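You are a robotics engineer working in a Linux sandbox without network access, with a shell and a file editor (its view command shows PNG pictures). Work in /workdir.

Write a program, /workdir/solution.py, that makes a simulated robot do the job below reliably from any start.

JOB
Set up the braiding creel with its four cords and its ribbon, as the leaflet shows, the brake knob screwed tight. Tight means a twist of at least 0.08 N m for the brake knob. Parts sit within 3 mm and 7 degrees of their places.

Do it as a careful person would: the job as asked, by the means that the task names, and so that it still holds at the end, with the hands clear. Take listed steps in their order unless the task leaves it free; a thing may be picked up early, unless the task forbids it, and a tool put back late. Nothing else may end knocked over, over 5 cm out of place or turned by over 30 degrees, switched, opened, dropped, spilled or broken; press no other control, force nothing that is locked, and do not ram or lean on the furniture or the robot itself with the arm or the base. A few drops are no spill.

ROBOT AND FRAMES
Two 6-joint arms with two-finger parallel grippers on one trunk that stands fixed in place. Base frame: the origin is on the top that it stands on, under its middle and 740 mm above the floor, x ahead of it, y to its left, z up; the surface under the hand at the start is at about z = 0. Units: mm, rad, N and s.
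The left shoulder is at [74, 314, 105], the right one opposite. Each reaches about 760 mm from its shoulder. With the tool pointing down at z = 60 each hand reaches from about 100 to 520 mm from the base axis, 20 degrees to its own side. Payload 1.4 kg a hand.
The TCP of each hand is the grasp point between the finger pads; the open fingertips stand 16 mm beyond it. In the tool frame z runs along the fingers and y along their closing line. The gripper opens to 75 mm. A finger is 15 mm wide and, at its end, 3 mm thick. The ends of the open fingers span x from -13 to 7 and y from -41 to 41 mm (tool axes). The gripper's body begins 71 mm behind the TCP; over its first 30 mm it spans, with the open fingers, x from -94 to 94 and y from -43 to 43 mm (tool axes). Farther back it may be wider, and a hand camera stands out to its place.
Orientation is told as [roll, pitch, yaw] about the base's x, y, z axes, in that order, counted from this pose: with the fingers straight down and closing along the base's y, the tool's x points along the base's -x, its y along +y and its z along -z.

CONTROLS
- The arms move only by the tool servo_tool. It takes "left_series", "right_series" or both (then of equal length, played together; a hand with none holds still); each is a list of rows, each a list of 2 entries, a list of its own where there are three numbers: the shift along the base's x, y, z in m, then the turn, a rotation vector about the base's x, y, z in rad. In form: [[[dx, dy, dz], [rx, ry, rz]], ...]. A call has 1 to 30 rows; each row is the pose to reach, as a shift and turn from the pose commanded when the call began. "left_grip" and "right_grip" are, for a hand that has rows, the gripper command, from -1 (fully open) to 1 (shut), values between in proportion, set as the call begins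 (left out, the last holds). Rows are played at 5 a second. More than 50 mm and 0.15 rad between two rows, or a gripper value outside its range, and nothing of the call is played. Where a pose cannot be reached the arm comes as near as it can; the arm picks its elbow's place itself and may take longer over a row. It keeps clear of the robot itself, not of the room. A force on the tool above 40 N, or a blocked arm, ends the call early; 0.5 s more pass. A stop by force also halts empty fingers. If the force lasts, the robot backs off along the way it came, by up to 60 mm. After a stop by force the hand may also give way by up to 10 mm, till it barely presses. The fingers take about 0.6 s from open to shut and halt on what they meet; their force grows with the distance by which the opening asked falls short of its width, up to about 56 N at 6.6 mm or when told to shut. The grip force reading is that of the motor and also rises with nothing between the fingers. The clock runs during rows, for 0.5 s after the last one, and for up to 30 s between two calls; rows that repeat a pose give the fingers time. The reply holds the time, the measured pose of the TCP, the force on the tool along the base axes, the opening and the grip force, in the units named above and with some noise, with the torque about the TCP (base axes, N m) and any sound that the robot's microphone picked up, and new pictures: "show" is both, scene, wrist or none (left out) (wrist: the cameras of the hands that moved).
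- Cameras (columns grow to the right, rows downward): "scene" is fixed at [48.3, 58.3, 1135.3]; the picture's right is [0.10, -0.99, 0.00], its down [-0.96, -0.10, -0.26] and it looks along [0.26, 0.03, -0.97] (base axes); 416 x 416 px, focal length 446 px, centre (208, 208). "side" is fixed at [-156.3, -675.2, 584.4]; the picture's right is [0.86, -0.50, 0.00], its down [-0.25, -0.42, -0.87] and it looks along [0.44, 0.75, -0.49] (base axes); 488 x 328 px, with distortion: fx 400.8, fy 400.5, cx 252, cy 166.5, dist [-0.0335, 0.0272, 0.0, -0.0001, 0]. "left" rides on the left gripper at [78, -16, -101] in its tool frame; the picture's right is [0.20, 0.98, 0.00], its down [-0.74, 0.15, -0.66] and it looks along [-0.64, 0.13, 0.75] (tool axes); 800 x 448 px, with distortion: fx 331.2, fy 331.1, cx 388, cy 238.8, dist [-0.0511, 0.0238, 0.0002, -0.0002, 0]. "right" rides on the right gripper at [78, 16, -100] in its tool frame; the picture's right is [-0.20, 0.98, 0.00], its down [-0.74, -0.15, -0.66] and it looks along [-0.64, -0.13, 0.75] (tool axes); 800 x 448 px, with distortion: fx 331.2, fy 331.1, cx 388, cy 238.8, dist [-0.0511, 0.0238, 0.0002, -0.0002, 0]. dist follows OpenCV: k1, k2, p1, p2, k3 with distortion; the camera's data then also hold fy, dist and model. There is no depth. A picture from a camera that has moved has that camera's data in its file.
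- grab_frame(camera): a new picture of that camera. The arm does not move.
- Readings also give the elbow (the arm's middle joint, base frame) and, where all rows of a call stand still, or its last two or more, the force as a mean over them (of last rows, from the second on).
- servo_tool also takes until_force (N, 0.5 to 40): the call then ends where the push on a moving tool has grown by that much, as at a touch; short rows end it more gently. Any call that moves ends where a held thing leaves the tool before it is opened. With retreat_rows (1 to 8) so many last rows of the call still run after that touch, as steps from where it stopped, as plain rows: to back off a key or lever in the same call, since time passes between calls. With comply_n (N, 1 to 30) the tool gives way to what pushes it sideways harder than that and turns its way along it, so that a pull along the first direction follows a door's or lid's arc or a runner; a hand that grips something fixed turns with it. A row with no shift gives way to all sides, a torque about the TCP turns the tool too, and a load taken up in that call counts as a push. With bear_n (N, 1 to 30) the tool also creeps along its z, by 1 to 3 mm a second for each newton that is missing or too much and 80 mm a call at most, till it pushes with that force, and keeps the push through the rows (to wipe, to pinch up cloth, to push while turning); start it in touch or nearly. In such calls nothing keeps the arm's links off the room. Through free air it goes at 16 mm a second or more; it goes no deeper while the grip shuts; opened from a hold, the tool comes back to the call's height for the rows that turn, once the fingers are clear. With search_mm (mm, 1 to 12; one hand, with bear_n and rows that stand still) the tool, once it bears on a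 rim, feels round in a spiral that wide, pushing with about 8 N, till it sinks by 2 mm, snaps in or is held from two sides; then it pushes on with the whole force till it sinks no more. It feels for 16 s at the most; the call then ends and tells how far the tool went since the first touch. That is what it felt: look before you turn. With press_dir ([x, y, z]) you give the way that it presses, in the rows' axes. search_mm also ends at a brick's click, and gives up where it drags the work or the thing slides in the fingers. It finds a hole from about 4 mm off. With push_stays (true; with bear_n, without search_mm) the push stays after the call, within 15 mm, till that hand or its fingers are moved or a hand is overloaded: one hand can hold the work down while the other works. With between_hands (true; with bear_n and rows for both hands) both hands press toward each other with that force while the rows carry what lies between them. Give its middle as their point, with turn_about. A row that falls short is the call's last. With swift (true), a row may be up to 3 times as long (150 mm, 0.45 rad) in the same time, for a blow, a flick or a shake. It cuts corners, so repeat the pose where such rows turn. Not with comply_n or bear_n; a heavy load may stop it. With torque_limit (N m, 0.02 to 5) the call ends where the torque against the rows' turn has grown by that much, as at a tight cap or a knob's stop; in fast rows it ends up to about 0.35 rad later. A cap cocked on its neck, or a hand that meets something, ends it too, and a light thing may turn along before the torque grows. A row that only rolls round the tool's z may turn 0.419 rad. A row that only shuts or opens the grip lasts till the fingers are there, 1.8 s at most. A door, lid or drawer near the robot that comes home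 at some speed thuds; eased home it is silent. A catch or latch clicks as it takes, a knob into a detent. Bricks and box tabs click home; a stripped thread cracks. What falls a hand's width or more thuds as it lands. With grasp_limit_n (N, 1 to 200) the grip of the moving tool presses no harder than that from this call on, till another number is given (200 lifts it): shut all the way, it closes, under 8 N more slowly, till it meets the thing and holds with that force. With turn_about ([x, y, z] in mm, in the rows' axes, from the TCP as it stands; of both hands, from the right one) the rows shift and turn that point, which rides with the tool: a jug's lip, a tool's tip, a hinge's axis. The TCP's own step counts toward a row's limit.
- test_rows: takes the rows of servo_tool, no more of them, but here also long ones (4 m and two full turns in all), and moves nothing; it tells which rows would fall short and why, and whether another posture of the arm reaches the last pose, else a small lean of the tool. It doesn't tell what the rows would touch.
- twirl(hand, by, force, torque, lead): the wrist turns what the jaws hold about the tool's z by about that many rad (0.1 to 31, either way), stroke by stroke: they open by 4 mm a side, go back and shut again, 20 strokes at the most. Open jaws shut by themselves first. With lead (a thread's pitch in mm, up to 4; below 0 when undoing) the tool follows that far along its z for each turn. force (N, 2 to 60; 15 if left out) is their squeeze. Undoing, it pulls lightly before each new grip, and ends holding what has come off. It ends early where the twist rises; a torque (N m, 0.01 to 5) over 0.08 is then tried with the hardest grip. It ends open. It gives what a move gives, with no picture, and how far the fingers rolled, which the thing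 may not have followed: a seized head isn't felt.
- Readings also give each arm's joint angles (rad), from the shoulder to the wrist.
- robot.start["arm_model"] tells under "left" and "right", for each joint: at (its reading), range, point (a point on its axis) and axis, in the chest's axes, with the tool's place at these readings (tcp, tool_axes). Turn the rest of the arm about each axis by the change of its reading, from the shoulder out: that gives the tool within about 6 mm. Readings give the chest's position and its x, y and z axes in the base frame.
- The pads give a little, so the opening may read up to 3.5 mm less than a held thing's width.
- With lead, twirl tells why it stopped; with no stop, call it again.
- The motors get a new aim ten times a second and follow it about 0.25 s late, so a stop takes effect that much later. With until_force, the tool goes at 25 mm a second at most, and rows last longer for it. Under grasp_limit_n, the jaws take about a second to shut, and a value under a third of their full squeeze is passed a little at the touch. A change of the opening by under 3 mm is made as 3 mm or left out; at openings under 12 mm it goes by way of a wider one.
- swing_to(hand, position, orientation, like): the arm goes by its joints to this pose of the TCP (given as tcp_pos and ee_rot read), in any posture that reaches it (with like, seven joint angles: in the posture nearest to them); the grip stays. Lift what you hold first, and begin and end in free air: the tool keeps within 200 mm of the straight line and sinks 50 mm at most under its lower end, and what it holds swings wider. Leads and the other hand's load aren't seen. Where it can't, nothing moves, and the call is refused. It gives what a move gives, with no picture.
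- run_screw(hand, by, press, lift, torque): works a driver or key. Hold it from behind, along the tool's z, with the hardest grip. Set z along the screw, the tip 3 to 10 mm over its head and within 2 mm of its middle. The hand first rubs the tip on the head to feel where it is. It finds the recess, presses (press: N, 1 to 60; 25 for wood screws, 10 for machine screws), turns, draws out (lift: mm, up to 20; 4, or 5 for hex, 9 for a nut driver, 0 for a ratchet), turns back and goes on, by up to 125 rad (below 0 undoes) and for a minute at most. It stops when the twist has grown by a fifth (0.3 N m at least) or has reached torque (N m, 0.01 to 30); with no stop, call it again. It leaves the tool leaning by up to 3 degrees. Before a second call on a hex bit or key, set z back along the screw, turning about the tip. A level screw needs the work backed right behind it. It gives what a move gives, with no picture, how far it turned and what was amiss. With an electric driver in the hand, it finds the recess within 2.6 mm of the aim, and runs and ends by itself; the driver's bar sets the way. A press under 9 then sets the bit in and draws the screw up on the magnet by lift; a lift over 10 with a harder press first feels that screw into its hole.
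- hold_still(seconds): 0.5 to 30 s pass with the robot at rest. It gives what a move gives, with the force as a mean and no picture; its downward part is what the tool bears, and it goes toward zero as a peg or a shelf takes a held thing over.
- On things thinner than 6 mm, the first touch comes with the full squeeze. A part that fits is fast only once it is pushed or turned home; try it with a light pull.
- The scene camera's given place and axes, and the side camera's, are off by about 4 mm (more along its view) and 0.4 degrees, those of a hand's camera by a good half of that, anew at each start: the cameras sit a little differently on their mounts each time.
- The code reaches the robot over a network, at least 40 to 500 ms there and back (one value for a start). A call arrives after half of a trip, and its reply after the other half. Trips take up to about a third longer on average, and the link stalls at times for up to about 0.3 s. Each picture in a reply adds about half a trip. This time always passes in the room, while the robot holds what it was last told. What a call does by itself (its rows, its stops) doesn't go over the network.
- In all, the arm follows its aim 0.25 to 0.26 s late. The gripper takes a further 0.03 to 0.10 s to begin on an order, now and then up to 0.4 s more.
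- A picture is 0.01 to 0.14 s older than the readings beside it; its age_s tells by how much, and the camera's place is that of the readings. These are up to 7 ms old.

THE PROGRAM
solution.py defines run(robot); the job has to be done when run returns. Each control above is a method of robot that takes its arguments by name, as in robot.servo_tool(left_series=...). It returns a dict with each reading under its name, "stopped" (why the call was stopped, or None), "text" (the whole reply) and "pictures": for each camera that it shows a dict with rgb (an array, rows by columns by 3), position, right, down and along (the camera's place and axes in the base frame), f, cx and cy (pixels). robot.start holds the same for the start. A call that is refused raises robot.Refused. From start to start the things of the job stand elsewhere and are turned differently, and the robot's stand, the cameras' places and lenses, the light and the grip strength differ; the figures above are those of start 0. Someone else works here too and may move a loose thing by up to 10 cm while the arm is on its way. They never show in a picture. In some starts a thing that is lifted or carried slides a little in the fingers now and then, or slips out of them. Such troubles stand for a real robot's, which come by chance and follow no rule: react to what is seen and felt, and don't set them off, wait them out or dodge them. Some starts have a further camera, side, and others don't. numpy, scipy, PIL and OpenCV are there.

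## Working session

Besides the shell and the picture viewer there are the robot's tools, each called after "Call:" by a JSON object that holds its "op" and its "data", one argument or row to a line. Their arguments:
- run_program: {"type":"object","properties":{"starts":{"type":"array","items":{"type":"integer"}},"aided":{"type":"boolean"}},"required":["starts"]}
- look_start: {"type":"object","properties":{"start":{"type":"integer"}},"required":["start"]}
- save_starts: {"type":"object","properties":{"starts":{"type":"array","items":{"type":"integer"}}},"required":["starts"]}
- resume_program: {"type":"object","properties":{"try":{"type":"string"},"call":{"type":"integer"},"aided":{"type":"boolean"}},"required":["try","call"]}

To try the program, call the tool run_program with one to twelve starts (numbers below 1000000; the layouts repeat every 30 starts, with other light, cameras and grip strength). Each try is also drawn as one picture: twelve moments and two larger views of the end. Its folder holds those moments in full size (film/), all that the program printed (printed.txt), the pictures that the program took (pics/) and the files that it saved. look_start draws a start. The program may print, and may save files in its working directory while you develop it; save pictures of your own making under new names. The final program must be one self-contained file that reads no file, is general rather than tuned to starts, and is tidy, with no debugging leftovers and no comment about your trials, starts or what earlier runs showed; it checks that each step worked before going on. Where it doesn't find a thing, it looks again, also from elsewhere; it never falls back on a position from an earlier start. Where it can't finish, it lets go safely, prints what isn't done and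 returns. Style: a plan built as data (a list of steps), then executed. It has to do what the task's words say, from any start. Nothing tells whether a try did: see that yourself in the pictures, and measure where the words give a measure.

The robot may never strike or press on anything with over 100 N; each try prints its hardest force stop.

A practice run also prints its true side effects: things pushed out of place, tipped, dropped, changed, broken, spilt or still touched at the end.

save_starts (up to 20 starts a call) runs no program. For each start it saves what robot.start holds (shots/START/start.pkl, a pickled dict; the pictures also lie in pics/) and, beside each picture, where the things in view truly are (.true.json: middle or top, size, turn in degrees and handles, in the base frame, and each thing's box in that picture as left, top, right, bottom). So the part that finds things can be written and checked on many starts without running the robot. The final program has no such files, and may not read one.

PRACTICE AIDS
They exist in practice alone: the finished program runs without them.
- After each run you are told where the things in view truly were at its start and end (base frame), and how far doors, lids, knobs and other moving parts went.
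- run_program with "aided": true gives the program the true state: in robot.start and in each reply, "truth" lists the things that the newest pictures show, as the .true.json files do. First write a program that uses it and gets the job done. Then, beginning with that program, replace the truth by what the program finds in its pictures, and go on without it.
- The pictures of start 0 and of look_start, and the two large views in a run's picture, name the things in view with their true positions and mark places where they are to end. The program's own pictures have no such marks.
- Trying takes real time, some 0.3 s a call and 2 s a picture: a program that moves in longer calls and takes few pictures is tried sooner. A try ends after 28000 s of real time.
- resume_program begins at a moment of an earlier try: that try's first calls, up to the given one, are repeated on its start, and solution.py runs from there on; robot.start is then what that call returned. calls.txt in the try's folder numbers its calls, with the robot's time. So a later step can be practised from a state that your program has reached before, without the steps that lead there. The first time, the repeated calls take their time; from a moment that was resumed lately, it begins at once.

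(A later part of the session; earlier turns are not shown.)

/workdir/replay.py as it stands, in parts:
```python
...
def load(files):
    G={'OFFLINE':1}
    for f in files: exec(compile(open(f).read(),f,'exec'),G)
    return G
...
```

```bash
cd /workdir; cat src/h_plan.py; cat xc.py xinj.py devtail.py; cat last.sh seg.sh tt.py ins.py
```

```text
# ---------------------------------------------------------------- choosing grasps and ways

HOVER = 35.0        # the hand looks at a part from this far above its grasp
CRUISE = 150.0      # an empty hand travels at least this high
TILTS = np.radians([0, 8, 16, 24, 32, 42, 52, 60, 68, 78, 88, 98, 110, 122, 134])
STRETCHED = 0.5     # at this angle the elbow is all but straight
PEDESTAL = Shape().drum(48, 0, 170)
SPOTS = [(x, y) for y in (-160, -205, -115, 175, 235, 115) for x in (-65, -5, -125, 55)]


@dataclass(eq=False)
class Seat:
    """Where a part belongs: its foot first meets the mating piece at the height entry and ends at home."""
    kind: Kind
    at: tuple
    entry: float
    home: float

    @property
    def T(self):
        return pose((*self.at, self.home))

    def holds(self, part):
        """Whether the part sits here; the knob counts anywhere along its thread."""
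        off, play = part.p - self.T[:3, 3], self.entry - self.home if self.kind is KNOB else 3
        return part.kind is self.kind and np.hypot(*off[:2]) < 4 and -3 < off[2] < play and part.axis[2] > 0.993


@dataclass
class Carry:
    """One arm takes a part and sets it at a pose; grasp is the part's pose in the tool frame."""
    arm: Arm
    part: Part
    grasp: np.ndarray
    width: float
    source: np.ndarray
    goal: np.ndarray
    cost: float
    manner: tuple
    seat: Seat = None

    @property
    def opening(self):
        return opening(self.width)


def opening(width):
    return min(width + 16, 75)


def spins(kind, T):
    """The poses that look the same as T; in the first the part's y lies level."""
    if kind is COMB:
        return [T, T @ pose(R=turn(np.pi * Z))]
    if abs(T[2, 2]) > 0.999:
        return [T @ pose(R=turn(a * Z)) for a in np.radians(np.arange(0, 360, 15))]
    angles = np.arange(0, 360, 15) if abs(T[2, 2]) > 0.8 else (0, 180, 20, -20, 160, 200)
    both = [T, flipped(kind, T)] if kind.reversible and abs(T[2, 2]) < 0.5 else [T]
    return [T @ pose(R=turn((np.arctan2(T[2, 1], T[2, 0]) + a) * Z)) for T in both for a in np.radians(angles)]


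def way_up(tool):
    """The direction nearest to up in which the open fingers pass a part between them."""
    return unit(Z - tool[2, 1] * tool[:3, 1])


def way_level(tool):
    """The level direction between the fingers."""
    return cross(way_up(tool), tool[:3, 1])


class Planner:
    """Weighs the ways of carrying one part while all else stays where it is."""

    def __init__(self, bench, arms, part):
        self.bench, self.arms, self.part, self.known = bench, arms, part, {}

    def awkwardness(self, arm, tool, width, rise):
        """What speaks against this tool pose, reached from rise above it: infinite where it can't be."""
        if tool[2, 2] > -0.15 or abs(tool[2, 1]) > 0.55:
            return np.inf
        points = apply(tool, hand_points(opening(width)))
        points = np.vstack([points + h * way_up(tool) for h in (0, 0.4 * rise, rise)])
        fast, loose = self.bench.room(points, self.part)
        own = clearance(points, [Body(PEDESTAL, pose(arm.pivots[0] * (1, 1, 0)))])
        if fast < 0.5 or loose < 2 or own < 5 or (q := arm.solve(tool)) is None:
            return np.inf
        if (top := arm.solve(pose(rise * way_up(tool)) @ tool, q)) is None:
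            return np.inf
        leeway = min(arm.leeway(q), arm.leeway(top), q[2] - STRETCHED, top[2] - STRETCHED)
        tips = self.bench.room(points[np.abs(points - tool[:3, 3]).max(axis=1) > 40], self.part)[0]
        gaze = (tool @ arm.mount)[2, 2]
        short = np.maximum([(4 - fast) / 4, (14 - min(loose, tips)) / 5, (25 - own) / 15, (0.2 - leeway) / 0.1,
                            (gaze + 0.35) / 0.17], 0)
        bends = np.array([np.arccos(-tool[2, 2]), q[4] - np.pi / 2, 0.45 * q[5], 2 * tool[2, 1]])
        return short @ short + bends @ bends

    def best_spin(self, arm, grasp, width, T, rise):
        """The least awkward of the poses that look the same as T, and its cost."""
        key = (arm, T.tobytes(), grasp.tobytes(), rise)
            heading, best = arm.heading(T[:3, 3]), (np.inf, None)

            def roll(spun):
                closing = spun[:3, :3] @ grasp[1, :3]
                return np.arccos(np.clip(closing[:2] @ (-np.sin(heading), np.cos(heading)), -1, 1))

            if np.linalg.norm(T[:3, 3] - arm.pivots[1]) < 660:
                for spun in sorted(spins(self.part.kind, T), key=roll):
                    if roll(spun) > 2.3 or 0.2 * roll(spun) ** 2 > best[0]:
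                        break
                    best = min(best, (self.awkwardness(arm, spun @ inverse(grasp), width, rise), spun),
                               key=lambda option: option[0])
            self.known[key] = best

    def grasp(self, pinch, tilt, T):
        """The part's pose in a hand that leans by tilt from its axis, the tips clear of what it rests on at T.

        None where the fingers would meet the part elsewhere.
        """
        key = (pinch, tilt, *T[2, 2:].round(2))
            x, z, width = pinch
            grasp = pose(PINCH) @ inverse(pose((x, 0, z), leaning(0, tilt)))
            tool = min((spun @ inverse(grasp) for spun in spins(self.part.kind, T)), key=lambda tool: tool[2, 2])
            tips = apply(tool, hand_points(opening(width))[:12])
            for back in np.arange(0, 4.6, 0.5):
                if self.bench.room(tips - back * tool[:3, 2], self.part)[0] > 1.7:
                    break
            grasp = pose(back * Z) @ grasp
            free = hand_shape(width).distance(apply(grasp, self.part.shape.creases[:, :3])).min() > -0.6
            self.known[key] = grasp if free else None

    def carry(self, source, goal, seat=None, limit=np.inf):
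        """The best way to take the part from source to goal in one grasp, or None."""
        best, kind, order = None, self.part.kind, -1 if seat else 1
        ends = [(source, HOVER), (goal, max(seat.entry - seat.home + 14, HOVER) if seat else HOVER)]
        slants = np.arccos(np.clip([source[2, 2], goal[2, 2]], -1, 1))
        if self.bench.room(apply(goal, kind.shape.creases[::4, :3]), self.part)[1] < (4 if seat else 28):
            return None
        for tilt, (rank, pinch), sign, arm in product(sorted(TILTS, key=lambda tilt: abs(tilt - slants.mean())),
                                                      enumerate(kind.pinches), (1, -1), self.arms):
            manner, poses = (arm, kind, pinch, sign * tilt), [None, None]
            costs = np.r_[(tilt - slants) ** 2, 0.5 * (sign < 0) + 0.5 * rank]
            if costs.max() > 1.7 or (sign < 0 and tilt == 0) or (seat and kind is KNOB and tilt > 0.15):
                continue
            costs[2] += 0.7 * max(self.bench.setbacks[manner] - 1, 0)
            if costs.sum() >= limit or (grasp := self.grasp(pinch, sign * tilt, source)) is None:
                continue
            for end in (0, 1)[::order]:
                if costs.sum() < limit:
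                    costs[end], poses[end] = self.best_spin(arm, grasp, pinch[2], *ends[end])
            if costs.sum() < limit:
                limit = costs.sum()
                best = Carry(arm, self.part, grasp, pinch[2], *poses, limit, manner, seat)
        return best

    def rests(self):
        """Poses in which the part could be put down on the way."""
        kind, poses = self.part.kind, []
        for spot in np.array(SPOTS):
            if ground(spot[None])[0] == BOARD_TOP:
                if kind is not SPINDLE or self.part.axis[2] > 0.9:
                    poses.append(pose((*spot, BOARD_TOP)))
                if self.part.axis[2] < 0.9:
                    poses += [lying(kind, spot, a) for a in np.radians(np.arange(0, 360, 30))]
        return [T for T in poses if clearance(apply(T, kind.shape.creases[::4, :3]) + 3 * Z, self.bench.fixtures) > 1]

    def relay(self, seat, limit):
        """The first of the best two carries that take the part to the seat, or None."""
        best = None
        for tried, T in enumerate(self.rests()):
            if best and best.cost < 3 + 0.08 * tried:
                break
            way = 1.5 + (np.linalg.norm(self.part.p - T[:3, 3]) + np.linalg.norm(T[:2, 3] - seat.at)) / 400
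            first = self.carry(self.part.T, T, None, limit - way)
            second = first and self.carry(T, seat.T, seat, limit - way - first.cost)
            if second:
                best = first
                limit = best.cost = way + first.cost + second.cost
        return best

    def aside(self, wanted):
        """The best carry that puts the part down well away from the wanted places, or None."""
        best = None
        for T in self.rests():
            if np.linalg.norm(T[:3, 3] - wanted, axis=1).min() > 150:
                best = self.carry(self.part.T, T, None, best.cost - 0.3 if best else 12) or best
        return best


def plan_next(bench, arms, seats):
    """The next carry toward filling one of these seats, which take parts of one kind and are listed by preference."""
    planners = [Planner(bench, arms, part) for part in bench.loose(seats[0].kind)]
    best, limit = None, 14
    for (rank, seat), planner in product(enumerate(seats), planners):
        if carry := planner.carry(planner.part.T, seat.T, seat, limit - 2 * rank):
            best, limit = carry, carry.cost + 2 * rank
    for planner in planners if limit > 4 else []:
        if carry := planner.relay(seats[0], min(limit - 1, 25) if best else 25):
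            best, limit = carry, carry.cost + 1
    if best:
        return best
    wanted = np.array([seats[0].T[:3, 3]] + [planner.part.middle for planner in planners])
    for part in sorted(bench.loose(), key=lambda part: part.distance(wanted).min()):
        if part.kind is not COMB and part.distance(wanted).min() < 110:
            if carry := Planner(bench, arms, part).aside(wanted):
                return carry
    raise Trouble(f"no way to bring a {seats[0].kind.name} to its place")


def plan_way(bench, arm, goal, width):
    """Joint angles from here to the goal's, the shoulder lifting the hand as far as need be."""
    points = hand_points(width)
    if arm.held:
        points = np.vstack([points, apply(arm.grasp, arm.held.shape.creases[::6, :3])])

    def room(q):
        fast, loose = bench.room(apply(arm.tool_at(q), points), arm.held)
        return min(fast + 4, loose)

    ends, best = [arm.q, goal], (-np.inf, None)
    spare = [min(room(q), 22) for q in ends]
    lowest = min(arm.tool_at(q)[2, 3] for q in ends) if arm.held else CRUISE
    for height in lowest + np.arange(0, 200, 25):
        tops = [q - np.eye(6)[1] * max(height - arm.tool_at(q)[2, 3], 0) / abs(300 * arm.levers(q)[1]) for q in ends]
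        path, least = [], np.inf
        for a, b, need in ((ends[0], tops[0], spare[0] - 1), (*tops, 20), (tops[1], goal, spare[1] - 1)):
            count = int(np.ceil(max(stride(arm.tool_at(a), arm.tool_at(b)) / 25, np.abs(a - b).max() / 0.1)))
            leg = list(np.linspace(a, b, count + 1)[1:])
            least = min([least] + [room(q) - need for q in leg])
            path += leg
        if least >= 0:
            return path
        best = max(best, (least, path), key=lambda option: option[0])
    if best[0] < -12:
        raise Trouble(f"the {arm.side} arm has no clear way")
    return best[1]


def plan_vantages(bench, arms, view, target, count):
    """Postures, clear above all parts, from which a hand's camera sees the target well and from different sides."""
    spots, options = target + np.array(list(product((-35, 0, 35), (-35, 0, 35), (0, 30)))), []
    reaches = ((-0.8, 2.1), (-0.4, 1.87), (-0.05, 1.65), (0.25, 1.4), (0.5, 1.07), (0.7, 0.75))
    for arm, turned_by, reach, roll in product(arms, np.linspace(-0.6, 0.6, 7), reaches, np.linspace(-1.2, 1.2, 7)):
        q = arm.posture(np.clip(-arm.axes[0, 2] * arm.heading(target) + turned_by, -1.2, 1.5), *reach, roll)
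        view.T = arm.tool_at(q) @ arm.mount
        view.riders = [(hand_shape(round(arm.width)), inverse(arm.mount))]
        points = apply(arm.tool_at(q), hand_points(round(arm.width)))
        if np.linalg.norm(view.p - target) < 480 and points[:, 2].min() > 115 and min(bench.room(points)) > 25:
            seen = view.sees(spots, bench.bodies) & view.inside(view.project(spots), 25)
            options.append((seen.mean() ** 2 / np.linalg.norm(view.p - target), unit(view.p - target), arm, q))
    chosen = []
    while options and len(chosen) < count:
        chosen.append(max(options, key=lambda o: o[0] * min([0.45] + [np.linalg.norm(o[1] - c[1]) for c in chosen])))
    return [option[2:] for option in chosen]



HT={'spindle':84,'comb':54,'cord bobbin':50,'ribbon bobbin':18,'brake disc':11,'brake knob':21}
TK={'creel spindle':SPINDLE,'guide comb':COMB,'cord bobbin':BOBBIN,'ribbon bobbin':RIBBON,'brake disc':DISC,'brake knob':KNOB}
K3=np.repeat([1,1e3],3)
def truth_parts(robot,T=None):
    t=[t for t in robot.start['truth'] if t['name']=='creel base'][0]; S=inverse(pose([*t['centre'][:2],0],turn(np.radians(t['yaw'])*Z))); out=[]
    for t in T or robot.start['truth']:
        if t['name'] in TK:
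            k=TK[t['name']]; p=Part(k,S@pose(t['centre'],turn(np.radians(t['yaw'])*Z))@pose(-HT[k.name]/2*Z)); p.t=t; out.append(p)
    return out
def showc(c):
    f=lambda T:np.degrees(c.arm.solve(T@inverse(c.grasp),margin=-1)[5]).round()
    return '%s %s t%d p%d r%d/%d c%.1f %s>%s%s'%(c.part.kind.name,c.arm.side[0].upper(),np.degrees(np.arctan2(-c.grasp[0,2],-c.grasp[2,2])).round(),c.width,f(c.source),f(c.goal),c.cost,c.source[:3,3].round().astype(int),c.goal[:3,3].round().astype(int),' seat' if c.seat else '')
def instrument(robot):
    global plan_next
    n=lambda:'#%d'%(len(robot.log)-1)
    def tr(part):
        if not robot.truth: return ''
        c=[p for p in truth_parts(robot,robot.truth) if p.kind is part.kind]
        if not c: return ''
        p=min(c,key=lambda p:np.linalg.norm(p.middle-part.middle)); return 'err %s tilt %s/%.0f'%((apply(part.T,HT[part.kind.name]/2*Z)-apply(p.T,HT[p.kind.name]/2*Z)).round(1),p.t['tilt'],np.degrees(np.arccos(np.clip(part.axis[2],-1,1))))
    p0=Arm.picture
    def picture(s):
        v=p0(s); v.T0=v.T; v.n=len(robot.log)-1; return v
    Arm.picture=picture
    l0=Bench.look
    def look(s,arm):
        v=l0(s,arm); P(' look',arm.side[0],n(),'' if v.placed else 'UNPLACED',(gap(v.T,v.T0)*K3).round(1),'%.0f/%d'%tuple(v.support(s.fixtures,s.bodies)),('held %.0f/%d '%tuple(v.support([arm.held],s.bodies))+str(arm.held.p.round(1))+tr(arm.held)) if arm.held else ''); return v
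    Bench.look=look
    c0=Bench.locate
    def locate(s,part,*a,**k):
        T=part.T; r=c0(s,part,*a,**k); P('  locate',part.kind.name,'%.2f'%r,(gap(part.T,T)*K3).round(1),part.p.round(1),tr(part)); return r
    Bench.locate=locate
    def state(arm,t):
        r=arm.reply; h=arm.side; P('    ',n(),t,'F',r[h+'_contact_force'],'M',r[h+'_moment'],'w',r[h+'_width'],r[h+'_finger_force'],'' if not arm.held else (arm.tool@arm.grasp)[:3,3].round(1))
    g0=Arm.trace
    def trace(s,Ts,*a,**k):
        try: g0(s,Ts,*a,**k)
        finally: state(s,'%s %s'%('slide' if k.get('press') else 'miss',(gap(s.tool,Ts[-1])*K3).round(1)))
    Arm.trace=trace
    e0=Worker.enter
    def enter(s,arm,T,seat,depth):
        a=len(robot.log)
        try: e0(s,arm,T,seat,depth)
        finally: P('=== entered',n(),seat.kind.name,'calls',len(robot.log)-a,'inject',getattr(s.carry,'inj',np.zeros(3)).round(1))
    Worker.enter=enter
    rg0=Worker.regard
    rng=np.random.default_rng(int(robot.start['left_tcp_pos'][0]*10))
    def regard(s,arm):
        rg0(s,arm); arm.held.T=arm.tool@arm.grasp; P('  regard',arm.held.p.round(1),tr(arm.held))
        if INJECT and s.carry.seat and np.hypot(*(arm.held.p[:2]-s.carry.seat.at))<12 and s.carry.part.kind is not KNOB:
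            if not hasattr(s.carry,'inj'): s.carry.inj=rng.choice([-1,1])*rng.uniform(1.8,3.5)*way_level(arm.tool)+rng.uniform(-1.2,1.2)*arm.tool[:3,1]
            arm.grasp=inverse(arm.tool)@pose(s.carry.inj)@arm.tool@arm.grasp
    Worker.regard=regard
    r0=Arm.grip
    def grip(s,*a,**k): r0(s,*a,**k); state(s,'grip')
    Arm.grip=grip
    n0=plan_next
    def plan_next(*a):
        t=_time.process_time(); c=n0(*a); P('=====',n(),showc(c),'%.0fs'%(_time.process_time()-t)); return c
    s0=Worker.survey
    def survey(s,*a):
        t=_time.process_time(); s0(s,*a); P('===== survey',n(),'%.0fs'%(_time.process_time()-t),'leaflet',s.bench.leaflet.p.round())
        for p in s.bench.loose(): P('   found',p.kind.name,p.p.round(1),p.flat,tr(p))
    Worker.survey=survey
    st0=Worker.strays
    def strays(s,views):
        P('  seated',' '.join('%s %.0f/%d'%(p.kind.name[-6:],*sum(v.support([p],s.bench.bodies) for v in views)) for p in s.bench.parts if p.seat)); return st0(s,views)
    Worker.strays=strays
    le0=Search.leads
    def leads(s,kind,*a,**k):
        r=le0(s,kind,*a,**k); P('  leads',kind.name,len(s.views),' '.join('%.2f%s t%.0f'%(s.credit(p),p.middle.round().astype(int),np.degrees(np.arccos(np.clip(p.axis[2],-1,1)))) for p in r[:kind.count+2])); return r
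    Search.leads=leads
    t0=Trouble.__init__
    def tinit(s,*a): t0(s,*a); P('===== TROUBLE',n(),*a)
    Trouble.__init__=tinit
    return state
def main(robot):
    instrument(robot); _run(robot)
ATTEMPTS=5; INJECT=False
INJECT=True


import pickle, traceback, time as _time
np.set_printoptions(precision=3, suppress=True, linewidth=200)
_LOG = open('dev.txt', 'w') if 'OFFLINE' not in globals() else None
def P(*a):
    if _LOG is None: print(*a)
    else: print(*a, file=_LOG, flush=True)
def _slim(r):
    if not isinstance(r, dict): return r
    r = dict(r)
    if 'pictures' in r: r['pictures'] = {k: {a: b for a, b in p.items() if a != 'rgb'} for k, p in r['pictures'].items()}
    return r
class Proxy:
    def __init__(s, robot):
        s.r = robot; s.start = robot.start; s.Refused = robot.Refused; s.log = [('start', {}, _slim(robot.start))]; s.truth = robot.start.get('truth')
    def __getattr__(s, name):
        def call(**kw):
            try: rep = getattr(s.r, name)(**kw)
            except s.Refused as e:
                s.log.append((name, kw, str(e))); P('REFUSED', name, e); raise
            s.log.append((name, kw, _slim(rep)))
            if rep.get('truth'): s.truth = rep['truth']
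            extra = [l for l in rep.get('text', '').split('\n') if not l.startswith(('left_', 'right_', 'chest', 'time', 'left joints', 'right joints'))]
            if name != 'grab_frame' and (extra or rep.get('stopped')): P('  #%d %s:' % (len(s.log) - 1, name), ' | '.join(extra)[:400], rep.get('stopped'))
            return rep
        return call
_run = globals().get('run')
def run(robot):
    px = Proxy(robot); t = _time.process_time()
    try: (globals().get('main') or _run)(px)
    except Exception:
        P(traceback.format_exc()); print(traceback.format_exc()[-600:])
    finally:
        P('cpu %.0f s, %d calls' % (_time.process_time() - t, len(px.log) - 1))
        if _LOG is not None: pickle.dump(px.log, open('log.pkl', 'wb'))
#!/bin/bash
cat $(ls -d /workdir/runs/${1}*|tail -1)/dev.txt | sed 's/np.float64//g; s/  */ /g'
#!/bin/bash
# seg.sh RUN from to : log lines between two call numbers, shortened
./last.sh $1 | python -c "
import sys,re
a,b=int(sys.argv[1]),int(sys.argv[2]); n=0
for l in sys.stdin:
    m=re.search(r'#(\d+)',l)
    if m: n=int(m.group(1))
    if a<=n<=b:
        l=re.sub(r' M \[[^\]]*\]','',l); l=re.sub(r'w ([\d.]+) [-\d.]+',r'w\1',l); l=l.replace('locate ','loc ').replace('cord bobbin','bo').replace('ribbon bobbin','ri').replace('spindle','sp').replace('[ ','[').replace(' ]',']').replace(',','')
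        l=re.sub(r'\[([-\d.]+ [-\d.]+ [-\d.]+) ([-\d.]+) ([-\d.]+) ([-\d.]+)\]',lambda m:'[%s|%d %d %d]'%(m.group(1),*[round(float(x)) for x in m.groups()[1:]]),l)
        print(l.strip()[:170])
" $2 $3
import pickle,sys,glob
L=pickle.load(open(sorted(glob.glob('/workdir/runs/'+sys.argv[1]+'*'))[-1]+'/log.pkl','rb'))
a,b=int(sys.argv[2]),int(sys.argv[3]); names=sys.argv[4].split(',')
B=[t for t in L[0][2]['truth'] if t['name']=='creel base'][0]['centre']
for i in range(a,b+1):
    r=L[i][2]
    if isinstance(r,dict) and r.get('truth') and r.get('pictures'):
        print(i,r['time'],'; '.join('%s %s t%s y%s'%(t['name'].split()[-1][:4],[round(t['centre'][0]-B[0],1),round(t['centre'][1]-B[1],1),t['centre'][2]],t.get('tilt'),t['yaw']) for t in r['truth'] if any(n in t['name'] for n in names)))
# per insertion: tries, error of the held part's estimate at the entry look
import sys,re,glob
for f in sorted(sum([glob.glob(f'runs/{a}*/dev.txt') for a in sys.argv[1:]],[])):
    txt=open(f).read().replace('np.float64',''); out=[]
    for seg in txt.split('===== ')[1:]:
        h=seg.split('\n')[0]
        if ' seat' not in h: continue
        m=re.match(r'#(\d+) (.*?) ([LR]) t(-?\d+)',h); calls=[int(x) for x in re.findall(r'#(\d+)',seg)]
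        held=re.findall(r'held .*?err \[([^\]]*)\] tilt (\d+)/(\d+)',seg)
        e=held[1] if len(held)>1 else ('','','')
        out.append('%s%s%s #%s n%d (%s)'%(m.group(2).split()[-1][:2] if 'ribbon' not in h else 'ri',m.group(3),m.group(4),m.group(1),calls[-1]-calls[0],' '.join(e[0].split())))
    print(f.split('/')[1][4:],'; '.join(out))
```

```bash
cd /workdir; ls -d runs/030*; for r in 67 80; do echo == $r; ./last.sh 030*start$r* | grep -E "^===|REFUSED" | cut -c1-160; done
```

```text
runs/030_start67
runs/030_start69
runs/030_start73
runs/030_start80
runs/030_start82
runs/030_start93
== 67
===== survey #39 47s leaflet [178. -60. -0.]
===== #39 ribbon bobbin R t0 p56 r15/3 c3.6 [ -73 -476 9]>[ -65 -205 9] 5s
===== #55 ribbon bobbin L t8 p56 r12/-6 c0.3 [ -64 -206 9]>[ 0 15 73] seat 0s
=== entered #89 ribbon bobbin calls 22 inject [ 2.6 -1.5 0. ]
===== #95 brake disc R t0 p38 r32/24 c3.8 [ 83 -431 9]>[ -5 -205 9] 3s
===== #113 brake disc L t8 p38 r6/-6 c0.5 [ -7 -205 9]>[ 0 15 91] seat 1s
=== entered #132 brake disc calls 9 inject [ 1.8 -2.1 -0. ]
===== #137 brake knob R t0 p32 r4/-20 c2.7 [ -65 -388 9]>[ -65 -160 9] 1s
===== #153 brake knob L t8 p32 r-6/8 c0.1 [ -63 -162 9]>[ 0 15 102] seat 0s
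=== entered #172 brake knob calls 9 inject [0. 0. 0.]
===== TROUBLE #222 the left arm was stopped: stopped in row 21 (left hand): the torque grew by the amount asked; the commanded pose is now the measured one
===== #226 brake knob L t8 p32 r8/8 c0.2 [ 0 15 102]>[ 0 15 102] seat 0s
===== TROUBLE #236 the left arm was stopped: stopped in row 3 (left hand): the torque grew by the amount asked; the commanded pose is now the measured one
===== #240 spindle L t16 p10 r-4/6 c0.2 [106 333 9]>[112 -12 17] seat 2s
=== entered #259 spindle calls 9 inject [ 2.9 -1.6 0. ]
===== #264 spindle L t8 p10 r-5/0 c0.0 [ 55 105 9]>[66 40 17] seat 1s
=== entered #281 spindle calls 9 inject [ 1.9 -1.7 -0. ]
===== #286 spindle L t8 p10 r-6/-6 c0.0 [ 37 -110 9]>[-66 40 17] seat 1s
=== entered #302 spindle calls 9 inject [-2. 2.4 0. ]
===== #307 spindle L t-98 p10 r-106/-7 c8.8 [ 54 238 24]>[ -53 -181 24] 11s
===== #323 spindle L t-68 p10 r-6/-52 c4.1 [ -54 -181 24]>[-112 -12 17] seat 6s
===== TROUBLE #401 the spindle does not go in
=== entered #401 spindle calls 69 inject [1.6 1.2 0. ]
REFUSED servo_tool row 5 steps farther than a row can; nothing moved
REFUSED servo_tool row 5 steps farther than a row can; nothing moved
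REFUSED servo_tool row 7 steps farther than a row can; nothing moved
REFUSED servo_tool row 5 steps farther than a row can; nothing moved
REFUSED servo_tool row 7 steps farther than a row can; nothing moved
REFUSED servo_tool row 7 steps farther than a row can; nothing moved
REFUSED servo_tool row 5 steps farther than a row can; nothing moved
REFUSED servo_tool row 7 steps farther than a row can; nothing moved
REFUSED servo_tool row 7 steps farther than a row can; nothing moved
REFUSED servo_tool row 5 steps farther than a row can; nothing moved
REFUSED servo_tool row 7 steps farther than a row can; nothing moved
== 80
===== survey #39 48s leaflet [178. -60. -0.]
===== #39 ribbon bobbin R t32 p56 r36/-5 c1.6 [ 15 -450 9]>[ 0 15 73] seat 1s
=== entered #105 ribbon bobbin calls 57 inject [-1.6 -2.5 -0. ]
===== #111 brake disc R t0 p38 r1/-4 c3.4 [ -46 -313 9]>[ -65 -205 9] 3s
===== #129 brake disc L t8 p38 r2/2 c0.6 [ -66 -207 9]>[ 0 15 91] seat 1s
=== entered #151 brake disc calls 9 inject [ 1.8 -0.6 0. ]
===== #156 brake knob R t8 p32 r-3/2 c2.9 [ 89 -472 9]>[ -65 -160 9] 0s
===== TROUBLE #159 the brake knob is not where it was
===== survey #195 40s leaflet [178. -60. -0.]
===== #195 brake knob R t8 p32 r8/2 c2.8 [ 102 -400 9]>[ -65 -160 9] 0s
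===== #211 brake knob L t8 p32 r-1/2 c0.0 [ -65 -162 9]>[ 0 15 102] seat 0s
=== entered #234 brake knob calls 9 inject [0. 0. 0.]
===== TROUBLE #294 the left arm was stopped: stopped in row 19 (left hand): the torque grew by the amount asked; the commanded pose is now the measured one
===== #298 brake knob L t8 p32 r2/2 c0.1 [ 0 15 102]>[ 0 15 102] seat 0s
===== TROUBLE #306 the left arm was stopped: stopped in row 3 (left hand): the torque grew by the amount asked; the commanded pose is now the measured one
===== #310 spindle L t16 p10 r2/-3 c0.2 [ 15 -98 9]>[112 -12 17] seat 2s
=== entered #333 spindle calls 14 inject [ 2.8 -1.6 -0. ]
===== #338 spindle L t8 p10 r-7/-6 c0.0 [ 97 271 9]>[66 40 17] seat 1s
=== entered #358 spindle calls 9 inject [ 1.5 -1.6 -0. ]
===== #363 spindle L t16 p10 r-3/5 c0.2 [155 257 9]>[-66 40 17] seat 1s
=== entered #403 spindle calls 31 inject [-2.6 0.6 -0. ]
===== #408 spindle L t110 p10 r10/-98 c12.7 [149 156 15]>[ -44 -103 24] 11s
===== #424 spindle L t-68 p10 r98/-51 c4.9 [ -42 -107 24]>[-112 -12 17] seat 11s
===== TROUBLE #503 the spindle does not go in
=== entered #503 spindle calls 69 inject [ 2.1 0.9 -0. ]
===== TROUBLE #510 the spindle did not stay where it was put
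REFUSED servo_tool row 6 steps farther than a row can; nothing moved
REFUSED servo_tool row 6 steps farther than a row can; nothing moved
REFUSED servo_tool row 6 steps farther than a row can; nothing moved
REFUSED servo_tool row 6 steps farther than a row can; nothing moved
REFUSED servo_tool row 6 steps farther than a row can; nothing moved
REFUSED servo_tool row 6 steps farther than a row can; nothing moved
```

```bash
cd /workdir; ./seg.sh 030*start67 395 430 | tail -40; python - <<'E'
import pickle,numpy as np
np.set_printoptions(precision=3,suppress=True,linewidth=200)
L=pickle.load(open('runs/030_start67/log.pkl','rb'))
for i,(n,k,r) in enumerate(L):
    if isinstance(r,str):
        print(i,n,[x for x in k]); 
        s=[v for a,v in k.items() if 'series' in a][0]
        from scipy.spatial.transform import Rotation as R
        p=np.array([x[0] for x in s])*1000; w=np.array([x[1] for x in s])
        print(np.linalg.norm(np.diff(np.vstack([[0,0,0],p]),axis=0),axis=1))
        print(np.linalg.norm(np.diff(np.vstack([[0,0,0],w]),axis=0),axis=1))
        RR=R.from_rotvec(np.vstack([[0,0,0],w])); print((RR[1:]*RR[:-1].inv()).magnitude())
        print(w[:9])
        print(L[i-1][2]['left_joint angles'] if isinstance(L[i-1][2],dict) else None)
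        break
E
```

```text
#395 slide [6.6 17.7 0.3|45 -35 -24] F [0.8 -1.8 3.8] w8.5 [-101.6 10.8 33.]
#396 slide [6.3 14.8 -0.1|47 -22 -12] F [2.1 1.3 2.4] w8.5 [-107.8 6.2 32.4]
#397 slide [10.9 13.2 0.1|1 -17 2] F [-1.3 -1.0 -0.9] w8.5 [-101.4 -1.6 32.3]
#398 slide [11.9 21.5 -1.1|46 -17 0] F [-1.6 -0.1 0.4] w8.5 [-94.8 12.2 31.4]
#399 slide [5.9 18. -0.|47 -39 -26] F [0.4 -2.0 3.9] w8.5 [-101.7 12. 32.8]
#400 slide [5.5 14.6 -0.5|48 -19 -11] F [1.7 1.5 1.7] w8.5 [-109.8 6.2 32.]
===== TROUBLE #401 the sp does not go in
=== entered #401 sp calls 69 inject [1.6 1.2 0.]
#402 grip F [-0.6 0.1 -1.4] w8.5 [-97.2 17.6 59.6]
look l #406 [1.6 1.4 2.|1 6 3] 470/536 held 13/29 [-39.4 -177.6 63.2]err [1.1 -0.3 -7.4] tilt 114/98
loc sp 0.56 [-0.1 1.2 -1.|-30 -15 11] [-39.7 -176.9 62.5] err [0.7 0.3 -8.2] tilt 114/98
loc sp 0.53 [0. 0.5 -0.3|-38 -20 8] [-39.6 -177.6 63.2] err [0.9 -0.4 -7.9] tilt 114/98
regard [-39.9 -177.1 62.4] err [0.5 0.1 -8.4] tilt 114/98
#407 miss [2.5 11.5 3.9|28 34 -35] F [0.1 1.7 4.7] w8.5 [-54.2 -170.5 23.1]
#408 grip F [-0.1 -0.2 0.8] w25.5 [-54.1 -171.6 23.]
look l #410 [-0.7 0.1 0.4|1 -3 -3] 476/542
loc sp 0.88 [-8.7 5.7 0.|0 0 -113] [-63.1 -175.4 24.] err [0.2 0.8 -0.1] tilt 97/97
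#411 grip F [-0.6 -0.8 -0.9] w25.5
look l #415 [0.2 -0.8 0.4|3 -6 4] 387/437
look l #417 [0.3 0.1 0.1|-2 1 -1] 343/369
look l #419 [0.9 -0.2 0.|1 3 2] 346/385
look l #421 [-0.1 0.1 -0.6|-1 -1 0] 519/569
#422 servo_tool: left hand out of reach approached as far as the arm can: row 2 (row 2: joint 4 at its end (1 is at the shoulder); short by 17.0 mm and 0.017 rad) None
look l #423 [-0. -0.1 -0.1|0 -2 -1] 465/529
look l #425 [1.2 -0.9 0.7|2 4 -2] 351/389
#426 servo_tool: left hand out of reach approached as far as the arm can: row 15 (row 15: joint 4 at its end (1 is at the shoulder); short by 6.0 mm and 0.017 rad) None
look r #429 [-0.2 1.3 0.1|2 7 -2] 400/466
452 servo_tool ['left_series']
[41.729 43.667 45.791 48.079 50.502 53.031 55.632 58.273 60.921 63.543 66.108 68.588 34.726 34.113 33.487 32.85  32.203 31.55  30.89  30.227 29.563 28.898 28.236 27.579 26.927 26.284 25.652 25.031
 24.425 23.835]
[0.099 0.099 0.1   0.101 0.102 0.103 0.104 0.105 0.106 0.107 0.108 0.109 0.055 0.055 0.054 0.054 0.054 0.053 0.053 0.053 0.053 0.052 0.052 0.052 0.052 0.051 0.051 0.051 0.051 0.051]
[0.099 0.099 0.1   0.101 0.102 0.103 0.104 0.105 0.106 0.107 0.108 0.109 0.055 0.054 0.054 0.054 0.054 0.053 0.053 0.053 0.053 0.052 0.052 0.052 0.052 0.051 0.051 0.051 0.051 0.051]
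[[ 0.007 -0.036 -0.092]
 [ 0.009 -0.074 -0.184]
 [ 0.003 -0.112 -0.276]
 [-0.008 -0.15  -0.369]
 [-0.027 -0.187 -0.462]
 [-0.052 -0.223 -0.555]
 [-0.083 -0.256 -0.649]
 [-0.121 -0.285 -0.742]
 [-0.164 -0.311 -0.835]]
[0.517, 0.74, 0.0, 0.36, 1.618, 1.417, 0.684]
```

```bash
cd /workdir; ./seg.sh 030*start67 323 362 | cut -c1-200; ./seg.sh 030*start67 430 453
```

```text
look l #323 [0.8 0. -0.4|2 -1 -1] 463/550
loc sp 0.81 [-1.8 0.4 0.1|0 0 3] [-54.4 -181.1 24.] err [0.7 0.9 -0.1] tilt 97/97
===== #323 sp L t-68 p10 r-6/-52 c4.1 [-54 -181 24]>[-112 -12 17] seat 6s
look l #325 [-0.7 1.2 2.2|5 6 -1] 489/560
loc sp 0.87 [-0. -0.6 0.|0 0 -4] [-54.4 -181.7 24.] err [0.8 0.4 -0.1] tilt 97/97
#326 miss [0. -0. -0.7|1 0 0] F [-0.6 0.3 1.2] w25.8
look l #327 [0.1 0.5 0.4|2 0 -2] 562/623
loc sp 0.86 [-0.8 0.4 0.3|1 1 -4] [-55.2 -180.7 24.3] err [0. 1.4 0.3] tilt 97/97
#328 miss [0.8 -1.1 1.2|0 -1 -1] F [0.2 0.7 1.7] w25.8
#329 miss [1. -0. 1.5|-5 -4 3] F [0.4 -0.4 -0.1] w25.8
#330 miss [0.3 -0.2 1.6|-5 -6 -1] F [-0.3 0.0 0.2] w25.8
#331 grip F [-1.0 -0.2 0.6] w8.5
look l #332 [-0.1 0.4 -0.4|0 0 1] 525/607 held 18/28 [-55.1 -180.4 23.9]err [0. 1.7 -0.1] tilt 97/97
loc sp 0.66 [-0. 0.1 0.6|0 0 -3] [-55.2 -180.3 24.5] err [0.1 1.9 0.5] tilt 97/97
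loc sp 0.67 [-0.7 0.2 1.9|-11 -7 -9] [-55.8 -180.1 25.8] err [-0.3 2.1 1.3] tilt 97/98
regard [-55.2 -180.4 24.6] err [0.1 1.8 0.7] tilt 97/97
look l #336 [0.4 -0.7 -0.9|0 -5 5] 526/639 held 21/28 [-109.7 -8.5 46.4]err [0.8 -0.1 0.4] tilt 1/1
loc sp 0.60 [-0.1 -0.5 0.2|-5 -4 0] [-109.9 -9. 46.6] err [0.5 -0.3 0.6] tilt 1/1
loc sp 0.59 [-0.3 -0.8 0.4|-9 -3 0] [-110.1 -9.3 46.8] err [0.3 -0.5 0.8] tilt 1/1
regard [-110. -8.9 46.7] err [0.3 -0.3 0.7] tilt 1/1
#337 miss [1.7 1.8 2.9|5 -11 2] F [0.7 1.8 0.6] w8.5 [-109.5 -9.9 45.1]
#338 miss [2.1 2.4 0.8|15 -11 2] F [0.5 -1.0 0.4] w8.5 [-109.2 -8.6 40.]
look l #339 [0.2 -0.4 -0.4|-1 -1 -2] 516/629 held 2/28 [-108.7 -9.8 39.3]err [1.8 0.6 0.3] tilt 1/1
loc sp 0.60 [-0. -0.5 0.2|-6 -5 0] [-110.3 -11. 39.3] err [0.2 -0.5 0.3] tilt 1/1
loc sp 0.61 [0.2 -0.8 0.3|-8 -9 0] [-110. -11.2 39.4] err [0.3 -0.7 0.3] tilt 1/1
regard [-110.4 -10.7 39.4] err [0.1 -0.2 0.4] tilt 1/1
#340 miss [2.3 1.6 2.|11 -13 1] F [-0.3 1.1 -0.1] w8.5 [-108.8 -9.6 39.2]
#341 servo_tool: left hand out of reach approached as far as the arm can: row 2 (row 2: the arm would meet the robot's body; short by 3.0 mm and 0.017 rad) None
#341 miss [2.4 1.4 2.9|16 -13 1] F [0.4 1.6 0.3] w8.5 [-108.7 -9.5 38.2]
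#342 miss [2.6 4.5 8.6|40 -26 -10] F [-1.3 0.5 3.5] w8.5 [-107.6 -4.9 33.2]
#343 slide [2.9 4.3 0.8|41 -30 -13] F [-0.9 -2.0 2.3] w8.5 [-106.6 -4.1 33.4]
#344 slide [4.1 4.3 0.6|44 -31 -14] F [1.1 2.1 2.9] w8.5 [-107.3 -4.7 33.2]
#345 slide [4.4 4.6 0.3|35 -28 -6] F [-2.2 1.7 2.0] w8.5 [-106.4 -6.4 32.8]
#346 slide [5.2 3.9 0.3|35 -39 -12] F [-2.1 -1.1 2.3] w8.5 [-102. -6.1 33.]
#347 slide [4.7 2.7 0.8|43 -44 -26] F [0.9 -1.8 3.3] w8.5 [-103.3 -5. 33.6]
#348 slide [5.9 4.2 0.6|34 -38 -18] F [1.1 1.0 2.1] w8.5 [-105.9 -5.4 33.3]
#349 slide [6.6 4.8 0.5|24 -31 -7] F [-1.1 1.2 2.0] w8.5 [-104.4 -7.7 33.]
#350 slide [6.5 4.3 0.2|33 -41 -18] F [-2.7 -0.1 3.1] w8.5 [-99.6 -6. 33.]
#351 slide [6.7 2.3 0.8|24 -48 -22] F [1.5 -0.7 3.4] w8.5 [-100.6 -5.9 33.6]
#352 slide [5.9 3.8 0.8|33 -40 -17] F [1.3 0.7 2.2] w8.5 [-106.9 -5.8 33.5]
#353 slide [5.5 5.1 0.1|34 -30 -10] F [-2.2 -0.4 0.8] w8.5 [-105.9 -7.5 32.7]
#354 slide [5.2 4.5 0.3|36 -39 -14] F [-2.3 -1.5 3.1] w8.5 [-100. -5.7 33.]
#355 slide [6. 3.1 0.9|25 -44 -21] F [1.9 -0.7 2.2] w8.5 [-101.3 -4.3 33.6]
#356 slide [6.4 5. 0.9|37 -35 -14] F [2.1 2.0 2.6] w8.5 [-107.8 -4.2 33.6]
look l #358 [-0.3 -0.5 -0.2|0 -1 2] 555/682 held 10/28 [-102.7 2.6 50.]err [4.7 1.5 -0.1] tilt 4/4
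loc sp 0.66 [-0. -0.4 0.6|-10 15 0] [-104.4 1.5 50.3] err [3.9 0.6 0.2] tilt 4/3
loc sp 0.67 [-1.5 -0.8 0.8|-14 31 1] [-105.8 1.2 50.5] err [3.1 0.4 0.5] tilt 4/2
regard [-104.4 1.6 50.3] err [3.9 0.7 0.2] tilt 4/3
#359 miss [4.5 3.1 3.7|5 -11 -1] F [1.1 1.1 0.4] w8.5 [-106.7 -8.6 45.8]
#360 miss [4.4 2. 3.4|-4 -13 -1] F [1.4 0.8 1.2] w8.5 [-106.7 -10.3 42.6]
look l #361 [0.9 -0.1 -0.1|-1 0 1] 520/639 held 20/28 [-105.9 -10.4 42.4]err [3.6 0.8 0.4] tilt 5/1
loc sp 0.62 [0.1 -0.4 -0.1|-9 20 0] [-105.8 -10.4 41.7] err [3.9 0.7 -0.3] tilt 5/1
loc sp 0.62 [-1. -1. -0.2|-16 34 0] [-106.9 -11. 41.6] err [3.4 0.5 -0.4] tilt 5/1
regard [-106.1 -10.4 41.7] err [3.6 0.8 -0.3] tilt 5/0
#362 miss [3.3 3.7 3.8|8 -6 3] F [0.9 1.4 0.2] w8.5 [-108.3 -7.7 40.9]
look r #432 [-0.4 -0.1 0.7|4 0 -2] 325/383
look r #435 [-0.2 -0.6 -0.5|7 2 0] 386/450
look r #438 [0.9 -0. -0.2|-6 0 2] 400/442
look r #441 [1. 0.5 0.5|-1 2 -4] 371/422
look r #444 [0.1 0.4 0.|0 2 1] 191/205
seated bobbin 279/412 e knob 250/334 e disc 220/271 pindle 375/512 pindle 229/316 pindle 354/498
leads comb 13 0.69[70 -334 36] t0 0.43[70 -317 36] t0 0.34[76 -350 36] t0
leads bo 13 0.78[-118 209 34] t0 0.76[-78 288 34] t0 0.76[-35 165 34] t0 0.76[-78 288 34] t0 0.76[-78 288 34] t0 0.75[-78 288 34] t0
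leads sp 13 0.32[1 -37 46] t91 0.25[-83 -47 43] t105 0.23[50 0 43] t97 0.18[-100 34 43] t97 0.14[-109 -11 62] t1 0.12[-90 18 43] t97
leads sp 13 0.32[1 -37 46] t91 0.25[-83 -47 43] t105 0.23[50 0 43] t97 0.18[-100 34 43] t97 0.14[-109 -11 62] t1 0.12[-90 18 43] t97
#447 servo_tool: left hand out of reach approached as far as the arm can: row 13 (row 13: joint 4 at its end (1 is at the shoulder); short by 22.0 mm and 0.052 rad) None
look l #448 [2.8 1.6 0.9|-2 0 0] 192/214
#449 servo_tool: left hand out of reach approached as far as the arm can: row 1 (row 1: joint 4 at its end (1 is at the shoulder); short by 28.0 mm and 0.07 rad) None
#450 servo_tool: right hand out of reach approached as far as the arm can: row 23 (row 23: the arm would meet the other arm; short by 12.0 mm and 0.017 rad) None
look r #451 [3.1 -0.5 -0.2|-10 2 -10] 251/266
REFUSED servo_tool row 5 steps farther than a row can; nothing moved
REFUSED servo_tool row 5 steps farther than a row can; nothing moved
```

```bash
cd /workdir; ./seg.sh 030*start80 424 462 | cut -c1-200
```

```text
look l #424 [-1.2 -0.3 0.3|-2 -2 -1] 376/473
loc sp 0.83 [1.8 -4.2 -0.1|0 0 -20] [-41.7 -106.8 23.9] err [-0.2 1.1 -0.2] tilt 97/97
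===== #424 sp L t-68 p10 r98/-51 c4.9 [-42 -107 24]>[-112 -12 17] seat 11s
look l #427 [0.3 0.9 -0.2|-1 -4 -2] 436/483
loc sp 0.88 [0.3 -0.4 -0.5|0 0 -6] [-41.3 -107.2 23.3] err [0. 0.9 -0.8] tilt 97/97
#428 miss [1.2 -1.7 3.4|-6 -1 2] F [-0.1 -0.3 0.3] w25.5
look l #429 [0.7 0. 0.3|1 -1 2] 439/480
loc sp 0.87 [0.2 -0.5 -0.4|-1 1 -7] [-41.4 -107.3 23.5] err [-0.1 0.8 -0.5] tilt 97/97
#430 miss [-0. -1.1 2.5|-5 -2 1] F [0.8 0.4 0.3] w25.5
#431 miss [0.2 -1.4 1.5|-7 -2 2] F [0.2 -0.6 1.5] w25.5
#432 miss [-0.2 -0.2 -0.5|1 0 0] F [-0.5 -0.4 3.3] w25.5
#433 grip F [0.4 0.7 3.0] w8.5
look l #434 [-0.3 -0.4 0.|-2 -1 -2] 399/438 held 7/28 [-41.5 -108. 23.5]err [-0.2 0.1 -0.5] tilt 97/97
loc sp 0.57 [-0.8 -0.1 0.7|0 2 -6] [-42.3 -108.1 24.2] err [-1.1 0.3 0.2] tilt 97/97
loc sp 0.61 [-1.4 -0.9 1.7|4 -4 -10] [-42.9 -108.9 25.2] err [-1.7 -0.4 0.9] tilt 97/97
regard [-42.3 -107.8 24.2] err [-1.1 0.6 0.2] tilt 97/97
#437 servo_tool: left hand out of reach approached as far as the arm can: row 3 (row 3: the arm would meet the robot's body; short by 15.0 mm and 0.122 rad) None
look l #438 [-0.6 -2. -1.6|-3 -8 0] 537/633 held 18/27 [-111.8 -20.1 60.4]err [-1. 0.8 0.2] tilt 7/7
loc sp 0.62 [0.2 -0.7 0.2|-7 -5 1] [-111.6 -20.7 60.6] err [-1. 0.4 0.3] tilt 7/7
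loc sp 0.60 [1.2 -1.5 0.1|-17 -16 2] [-110.6 -21.6 60.6] err [-0.5 -0. 0.2] tilt 7/8
regard [-111.8 -20.6 60.7] err [-1.2 0.5 0.4] tilt 7/7
#439 servo_tool: left hand out of reach approached as far as the arm can: row 7 (row 7: the arm would meet the robot's body; short by 3.0 mm and 0.017 rad) None
#439 miss [0.9 2.4 20.1|-146 -8 24] F [-0.5 -0.1 -0.2] w8.5 [-110.5 -19.2 62.4]
#440 servo_tool: left hand out of reach approached as far as the arm can: row 10 (row 10: the arm would meet the robot's body; short by 4.0 mm and 0.017 rad) None
#440 miss [0.1 2.2 22.8|-167 -8 22] F [0.1 0.5 0.9] w8.5 [-111.3 -20.8 62.3]
look l #441 [0.1 0.1 -0.4|-2 0 0] 528/613 held 2/30 [-111.1 -20.9 62.]err [1.5 1.1 0.4] tilt 10/10
loc sp 0.58 [0.2 -0.3 0.1|-2 -6 1] [-113.2 -21.4 62.] err [-0.6 0.4 0.4] tilt 10/9
loc sp 0.57 [2.2 -2.4 -1.6|-24 -9 1] [-111.3 -23.5 60.2] err [1.2 -0.8 -1.5] tilt 10/11
regard [-113.3 -21.3 62.1] err [-0.7 0.5 0.5] tilt 10/9
#442 miss [0.4 2.4 23.1|-169 -3 21] F [0.0 -0.6 1.3] w8.5 [-111.3 -20.8 60.5]
#443 servo_tool: left hand out of reach approached as far as the arm can: row 12 (row 12: the arm would meet the robot's body; short by 3.0 mm and 0.035 rad) None
#443 miss [-0.4 2.6 25.5|-188 -6 24] F [0.6 1.0 -0.2] w8.5 [-111.9 -21.8 61.2]
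#444 servo_tool: left hand out of reach approached as far as the arm can: row 17 (row 17: the arm would meet the robot's body; short by 4.0 mm and 0.017 rad) None
#444 miss [-0.3 4.3 31.1|-217 -4 20] F [0.2 -0.3 0.8] w8.5 [-112. -22.1 56.1]
#445 slide [0.4 7.7 21.8|-215 -11 36] F [0.2 0.1 -0.2] w8.5 [-110.3 -17.5 54.8]
#446 slide [-0.4 2.5 24.6|-237 -13 34] F [1.5 1.1 0.0] w8.5 [-112.9 -24.9 57.8]
#447 servo_tool: left hand out of reach approached as far as the arm can: row 1 (row 1: the arm would meet the robot's body; short by 6.0 mm and 0.052 rad) None
#447 slide [-2.2 3.7 24.2|-237 -11 30] F [1.1 1.3 0.0] w8.5 [-114. -25.2 57.4]
#448 servo_tool: left hand out of reach approached as far as the arm can: row 1 (row 1: the arm would meet the robot's body; short by 13.0 mm and 0.07 rad) None
#448 slide [-4.9 2.3 23.9|-235 -11 30] F [0.7 1.6 0.0] w8.5 [-114. -25.3 57.1]
#449 servo_tool: left hand out of reach approached as far as the arm can: row 1 (row 1: the arm would meet the robot's body; short by 10.0 mm and 0.052 rad) None
#449 slide [-2.8 0.8 24.1|-235 -13 33] F [0.2 1.3 -1.1] w8.5 [-113. -24.9 57.3]
#450 servo_tool: left hand out of reach approached as far as the arm can: row 1 (row 1: the arm would meet the robot's body; short by 9.0 mm and 0.087 rad) None
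#450 slide [0.6 2.5 24.4|-236 -12 31] F [0.9 1.8 0.6] w8.5 [-113. -24.8 57.6]
#451 slide [2.2 2.7 22.5|-220 -4 28] F [-0.2 0.6 0.7] w8.5 [-110.4 -25.9 55.5]
#452 slide [1.8 6.9 25.7|-218 0 22] F [-1.0 -0.8 -1.2] w8.5 [-107. -19.8 58.6]
#453 slide [1.1 10.3 24.9|-201 -13 31] F [0.9 0.1 0.4] w8.5 [-108.7 -12.4 57.8]
#454 slide [2.4 4.3 25.3|-201 -10 22] F [0.6 0.7 -0.3] w8.5 [-112.4 -20.7 58.1]
#455 slide [3.4 2.1 26.9|-220 -2 21] F [-0.3 -0.6 -0.9] w8.5 [-109.7 -27.4 59.9]
#456 slide [3.1 6.1 25.8|-205 2 23] F [0.4 -0.9 -0.7] w8.5 [-104.9 -19.7 58.6]
#457 slide [1.4 10.1 24.2|-193 -9 23] F [0.5 0.2 0.3] w8.5 [-108.4 -11.3 56.9]
#458 slide [3.5 6. 25.4|-197 -9 20] F [1.2 0.8 -0.8] w8.5 [-112.5 -18.7 58.1]
look l #460 [-0.6 -1.5 -0.3|0 0 -1] 425/468 held 8/30 [-112.3 -25.9 113.1]err [1.2 1.9 -0.4] tilt 24/24
loc sp 0.63 [-0.3 0.4 0.8|3 -7 3] [-114.9 -26.1 113.9] err [-1.5 1.6 0.5] tilt 24/23
loc sp 0.62 [-0.8 0.9 1.3|6 -7 3] [-115.4 -25.6 114.4] err [-2. 1.9 1.] tilt 24/23
regard [-114.9 -25.8 114.] err [-1.4 1.8 0.5] tilt 24/23
#461 miss [6.3 9.5 32.3|-178 2 19] F [0.6 0.0 1.3] w8.5 [-105.8 -14.2 74.9]
#462 miss [3.8 5.2 32.2|-210 -5 24] F [0.5 1.3 0.5] w8.5 [-107.8 -20.6 72.1]
```

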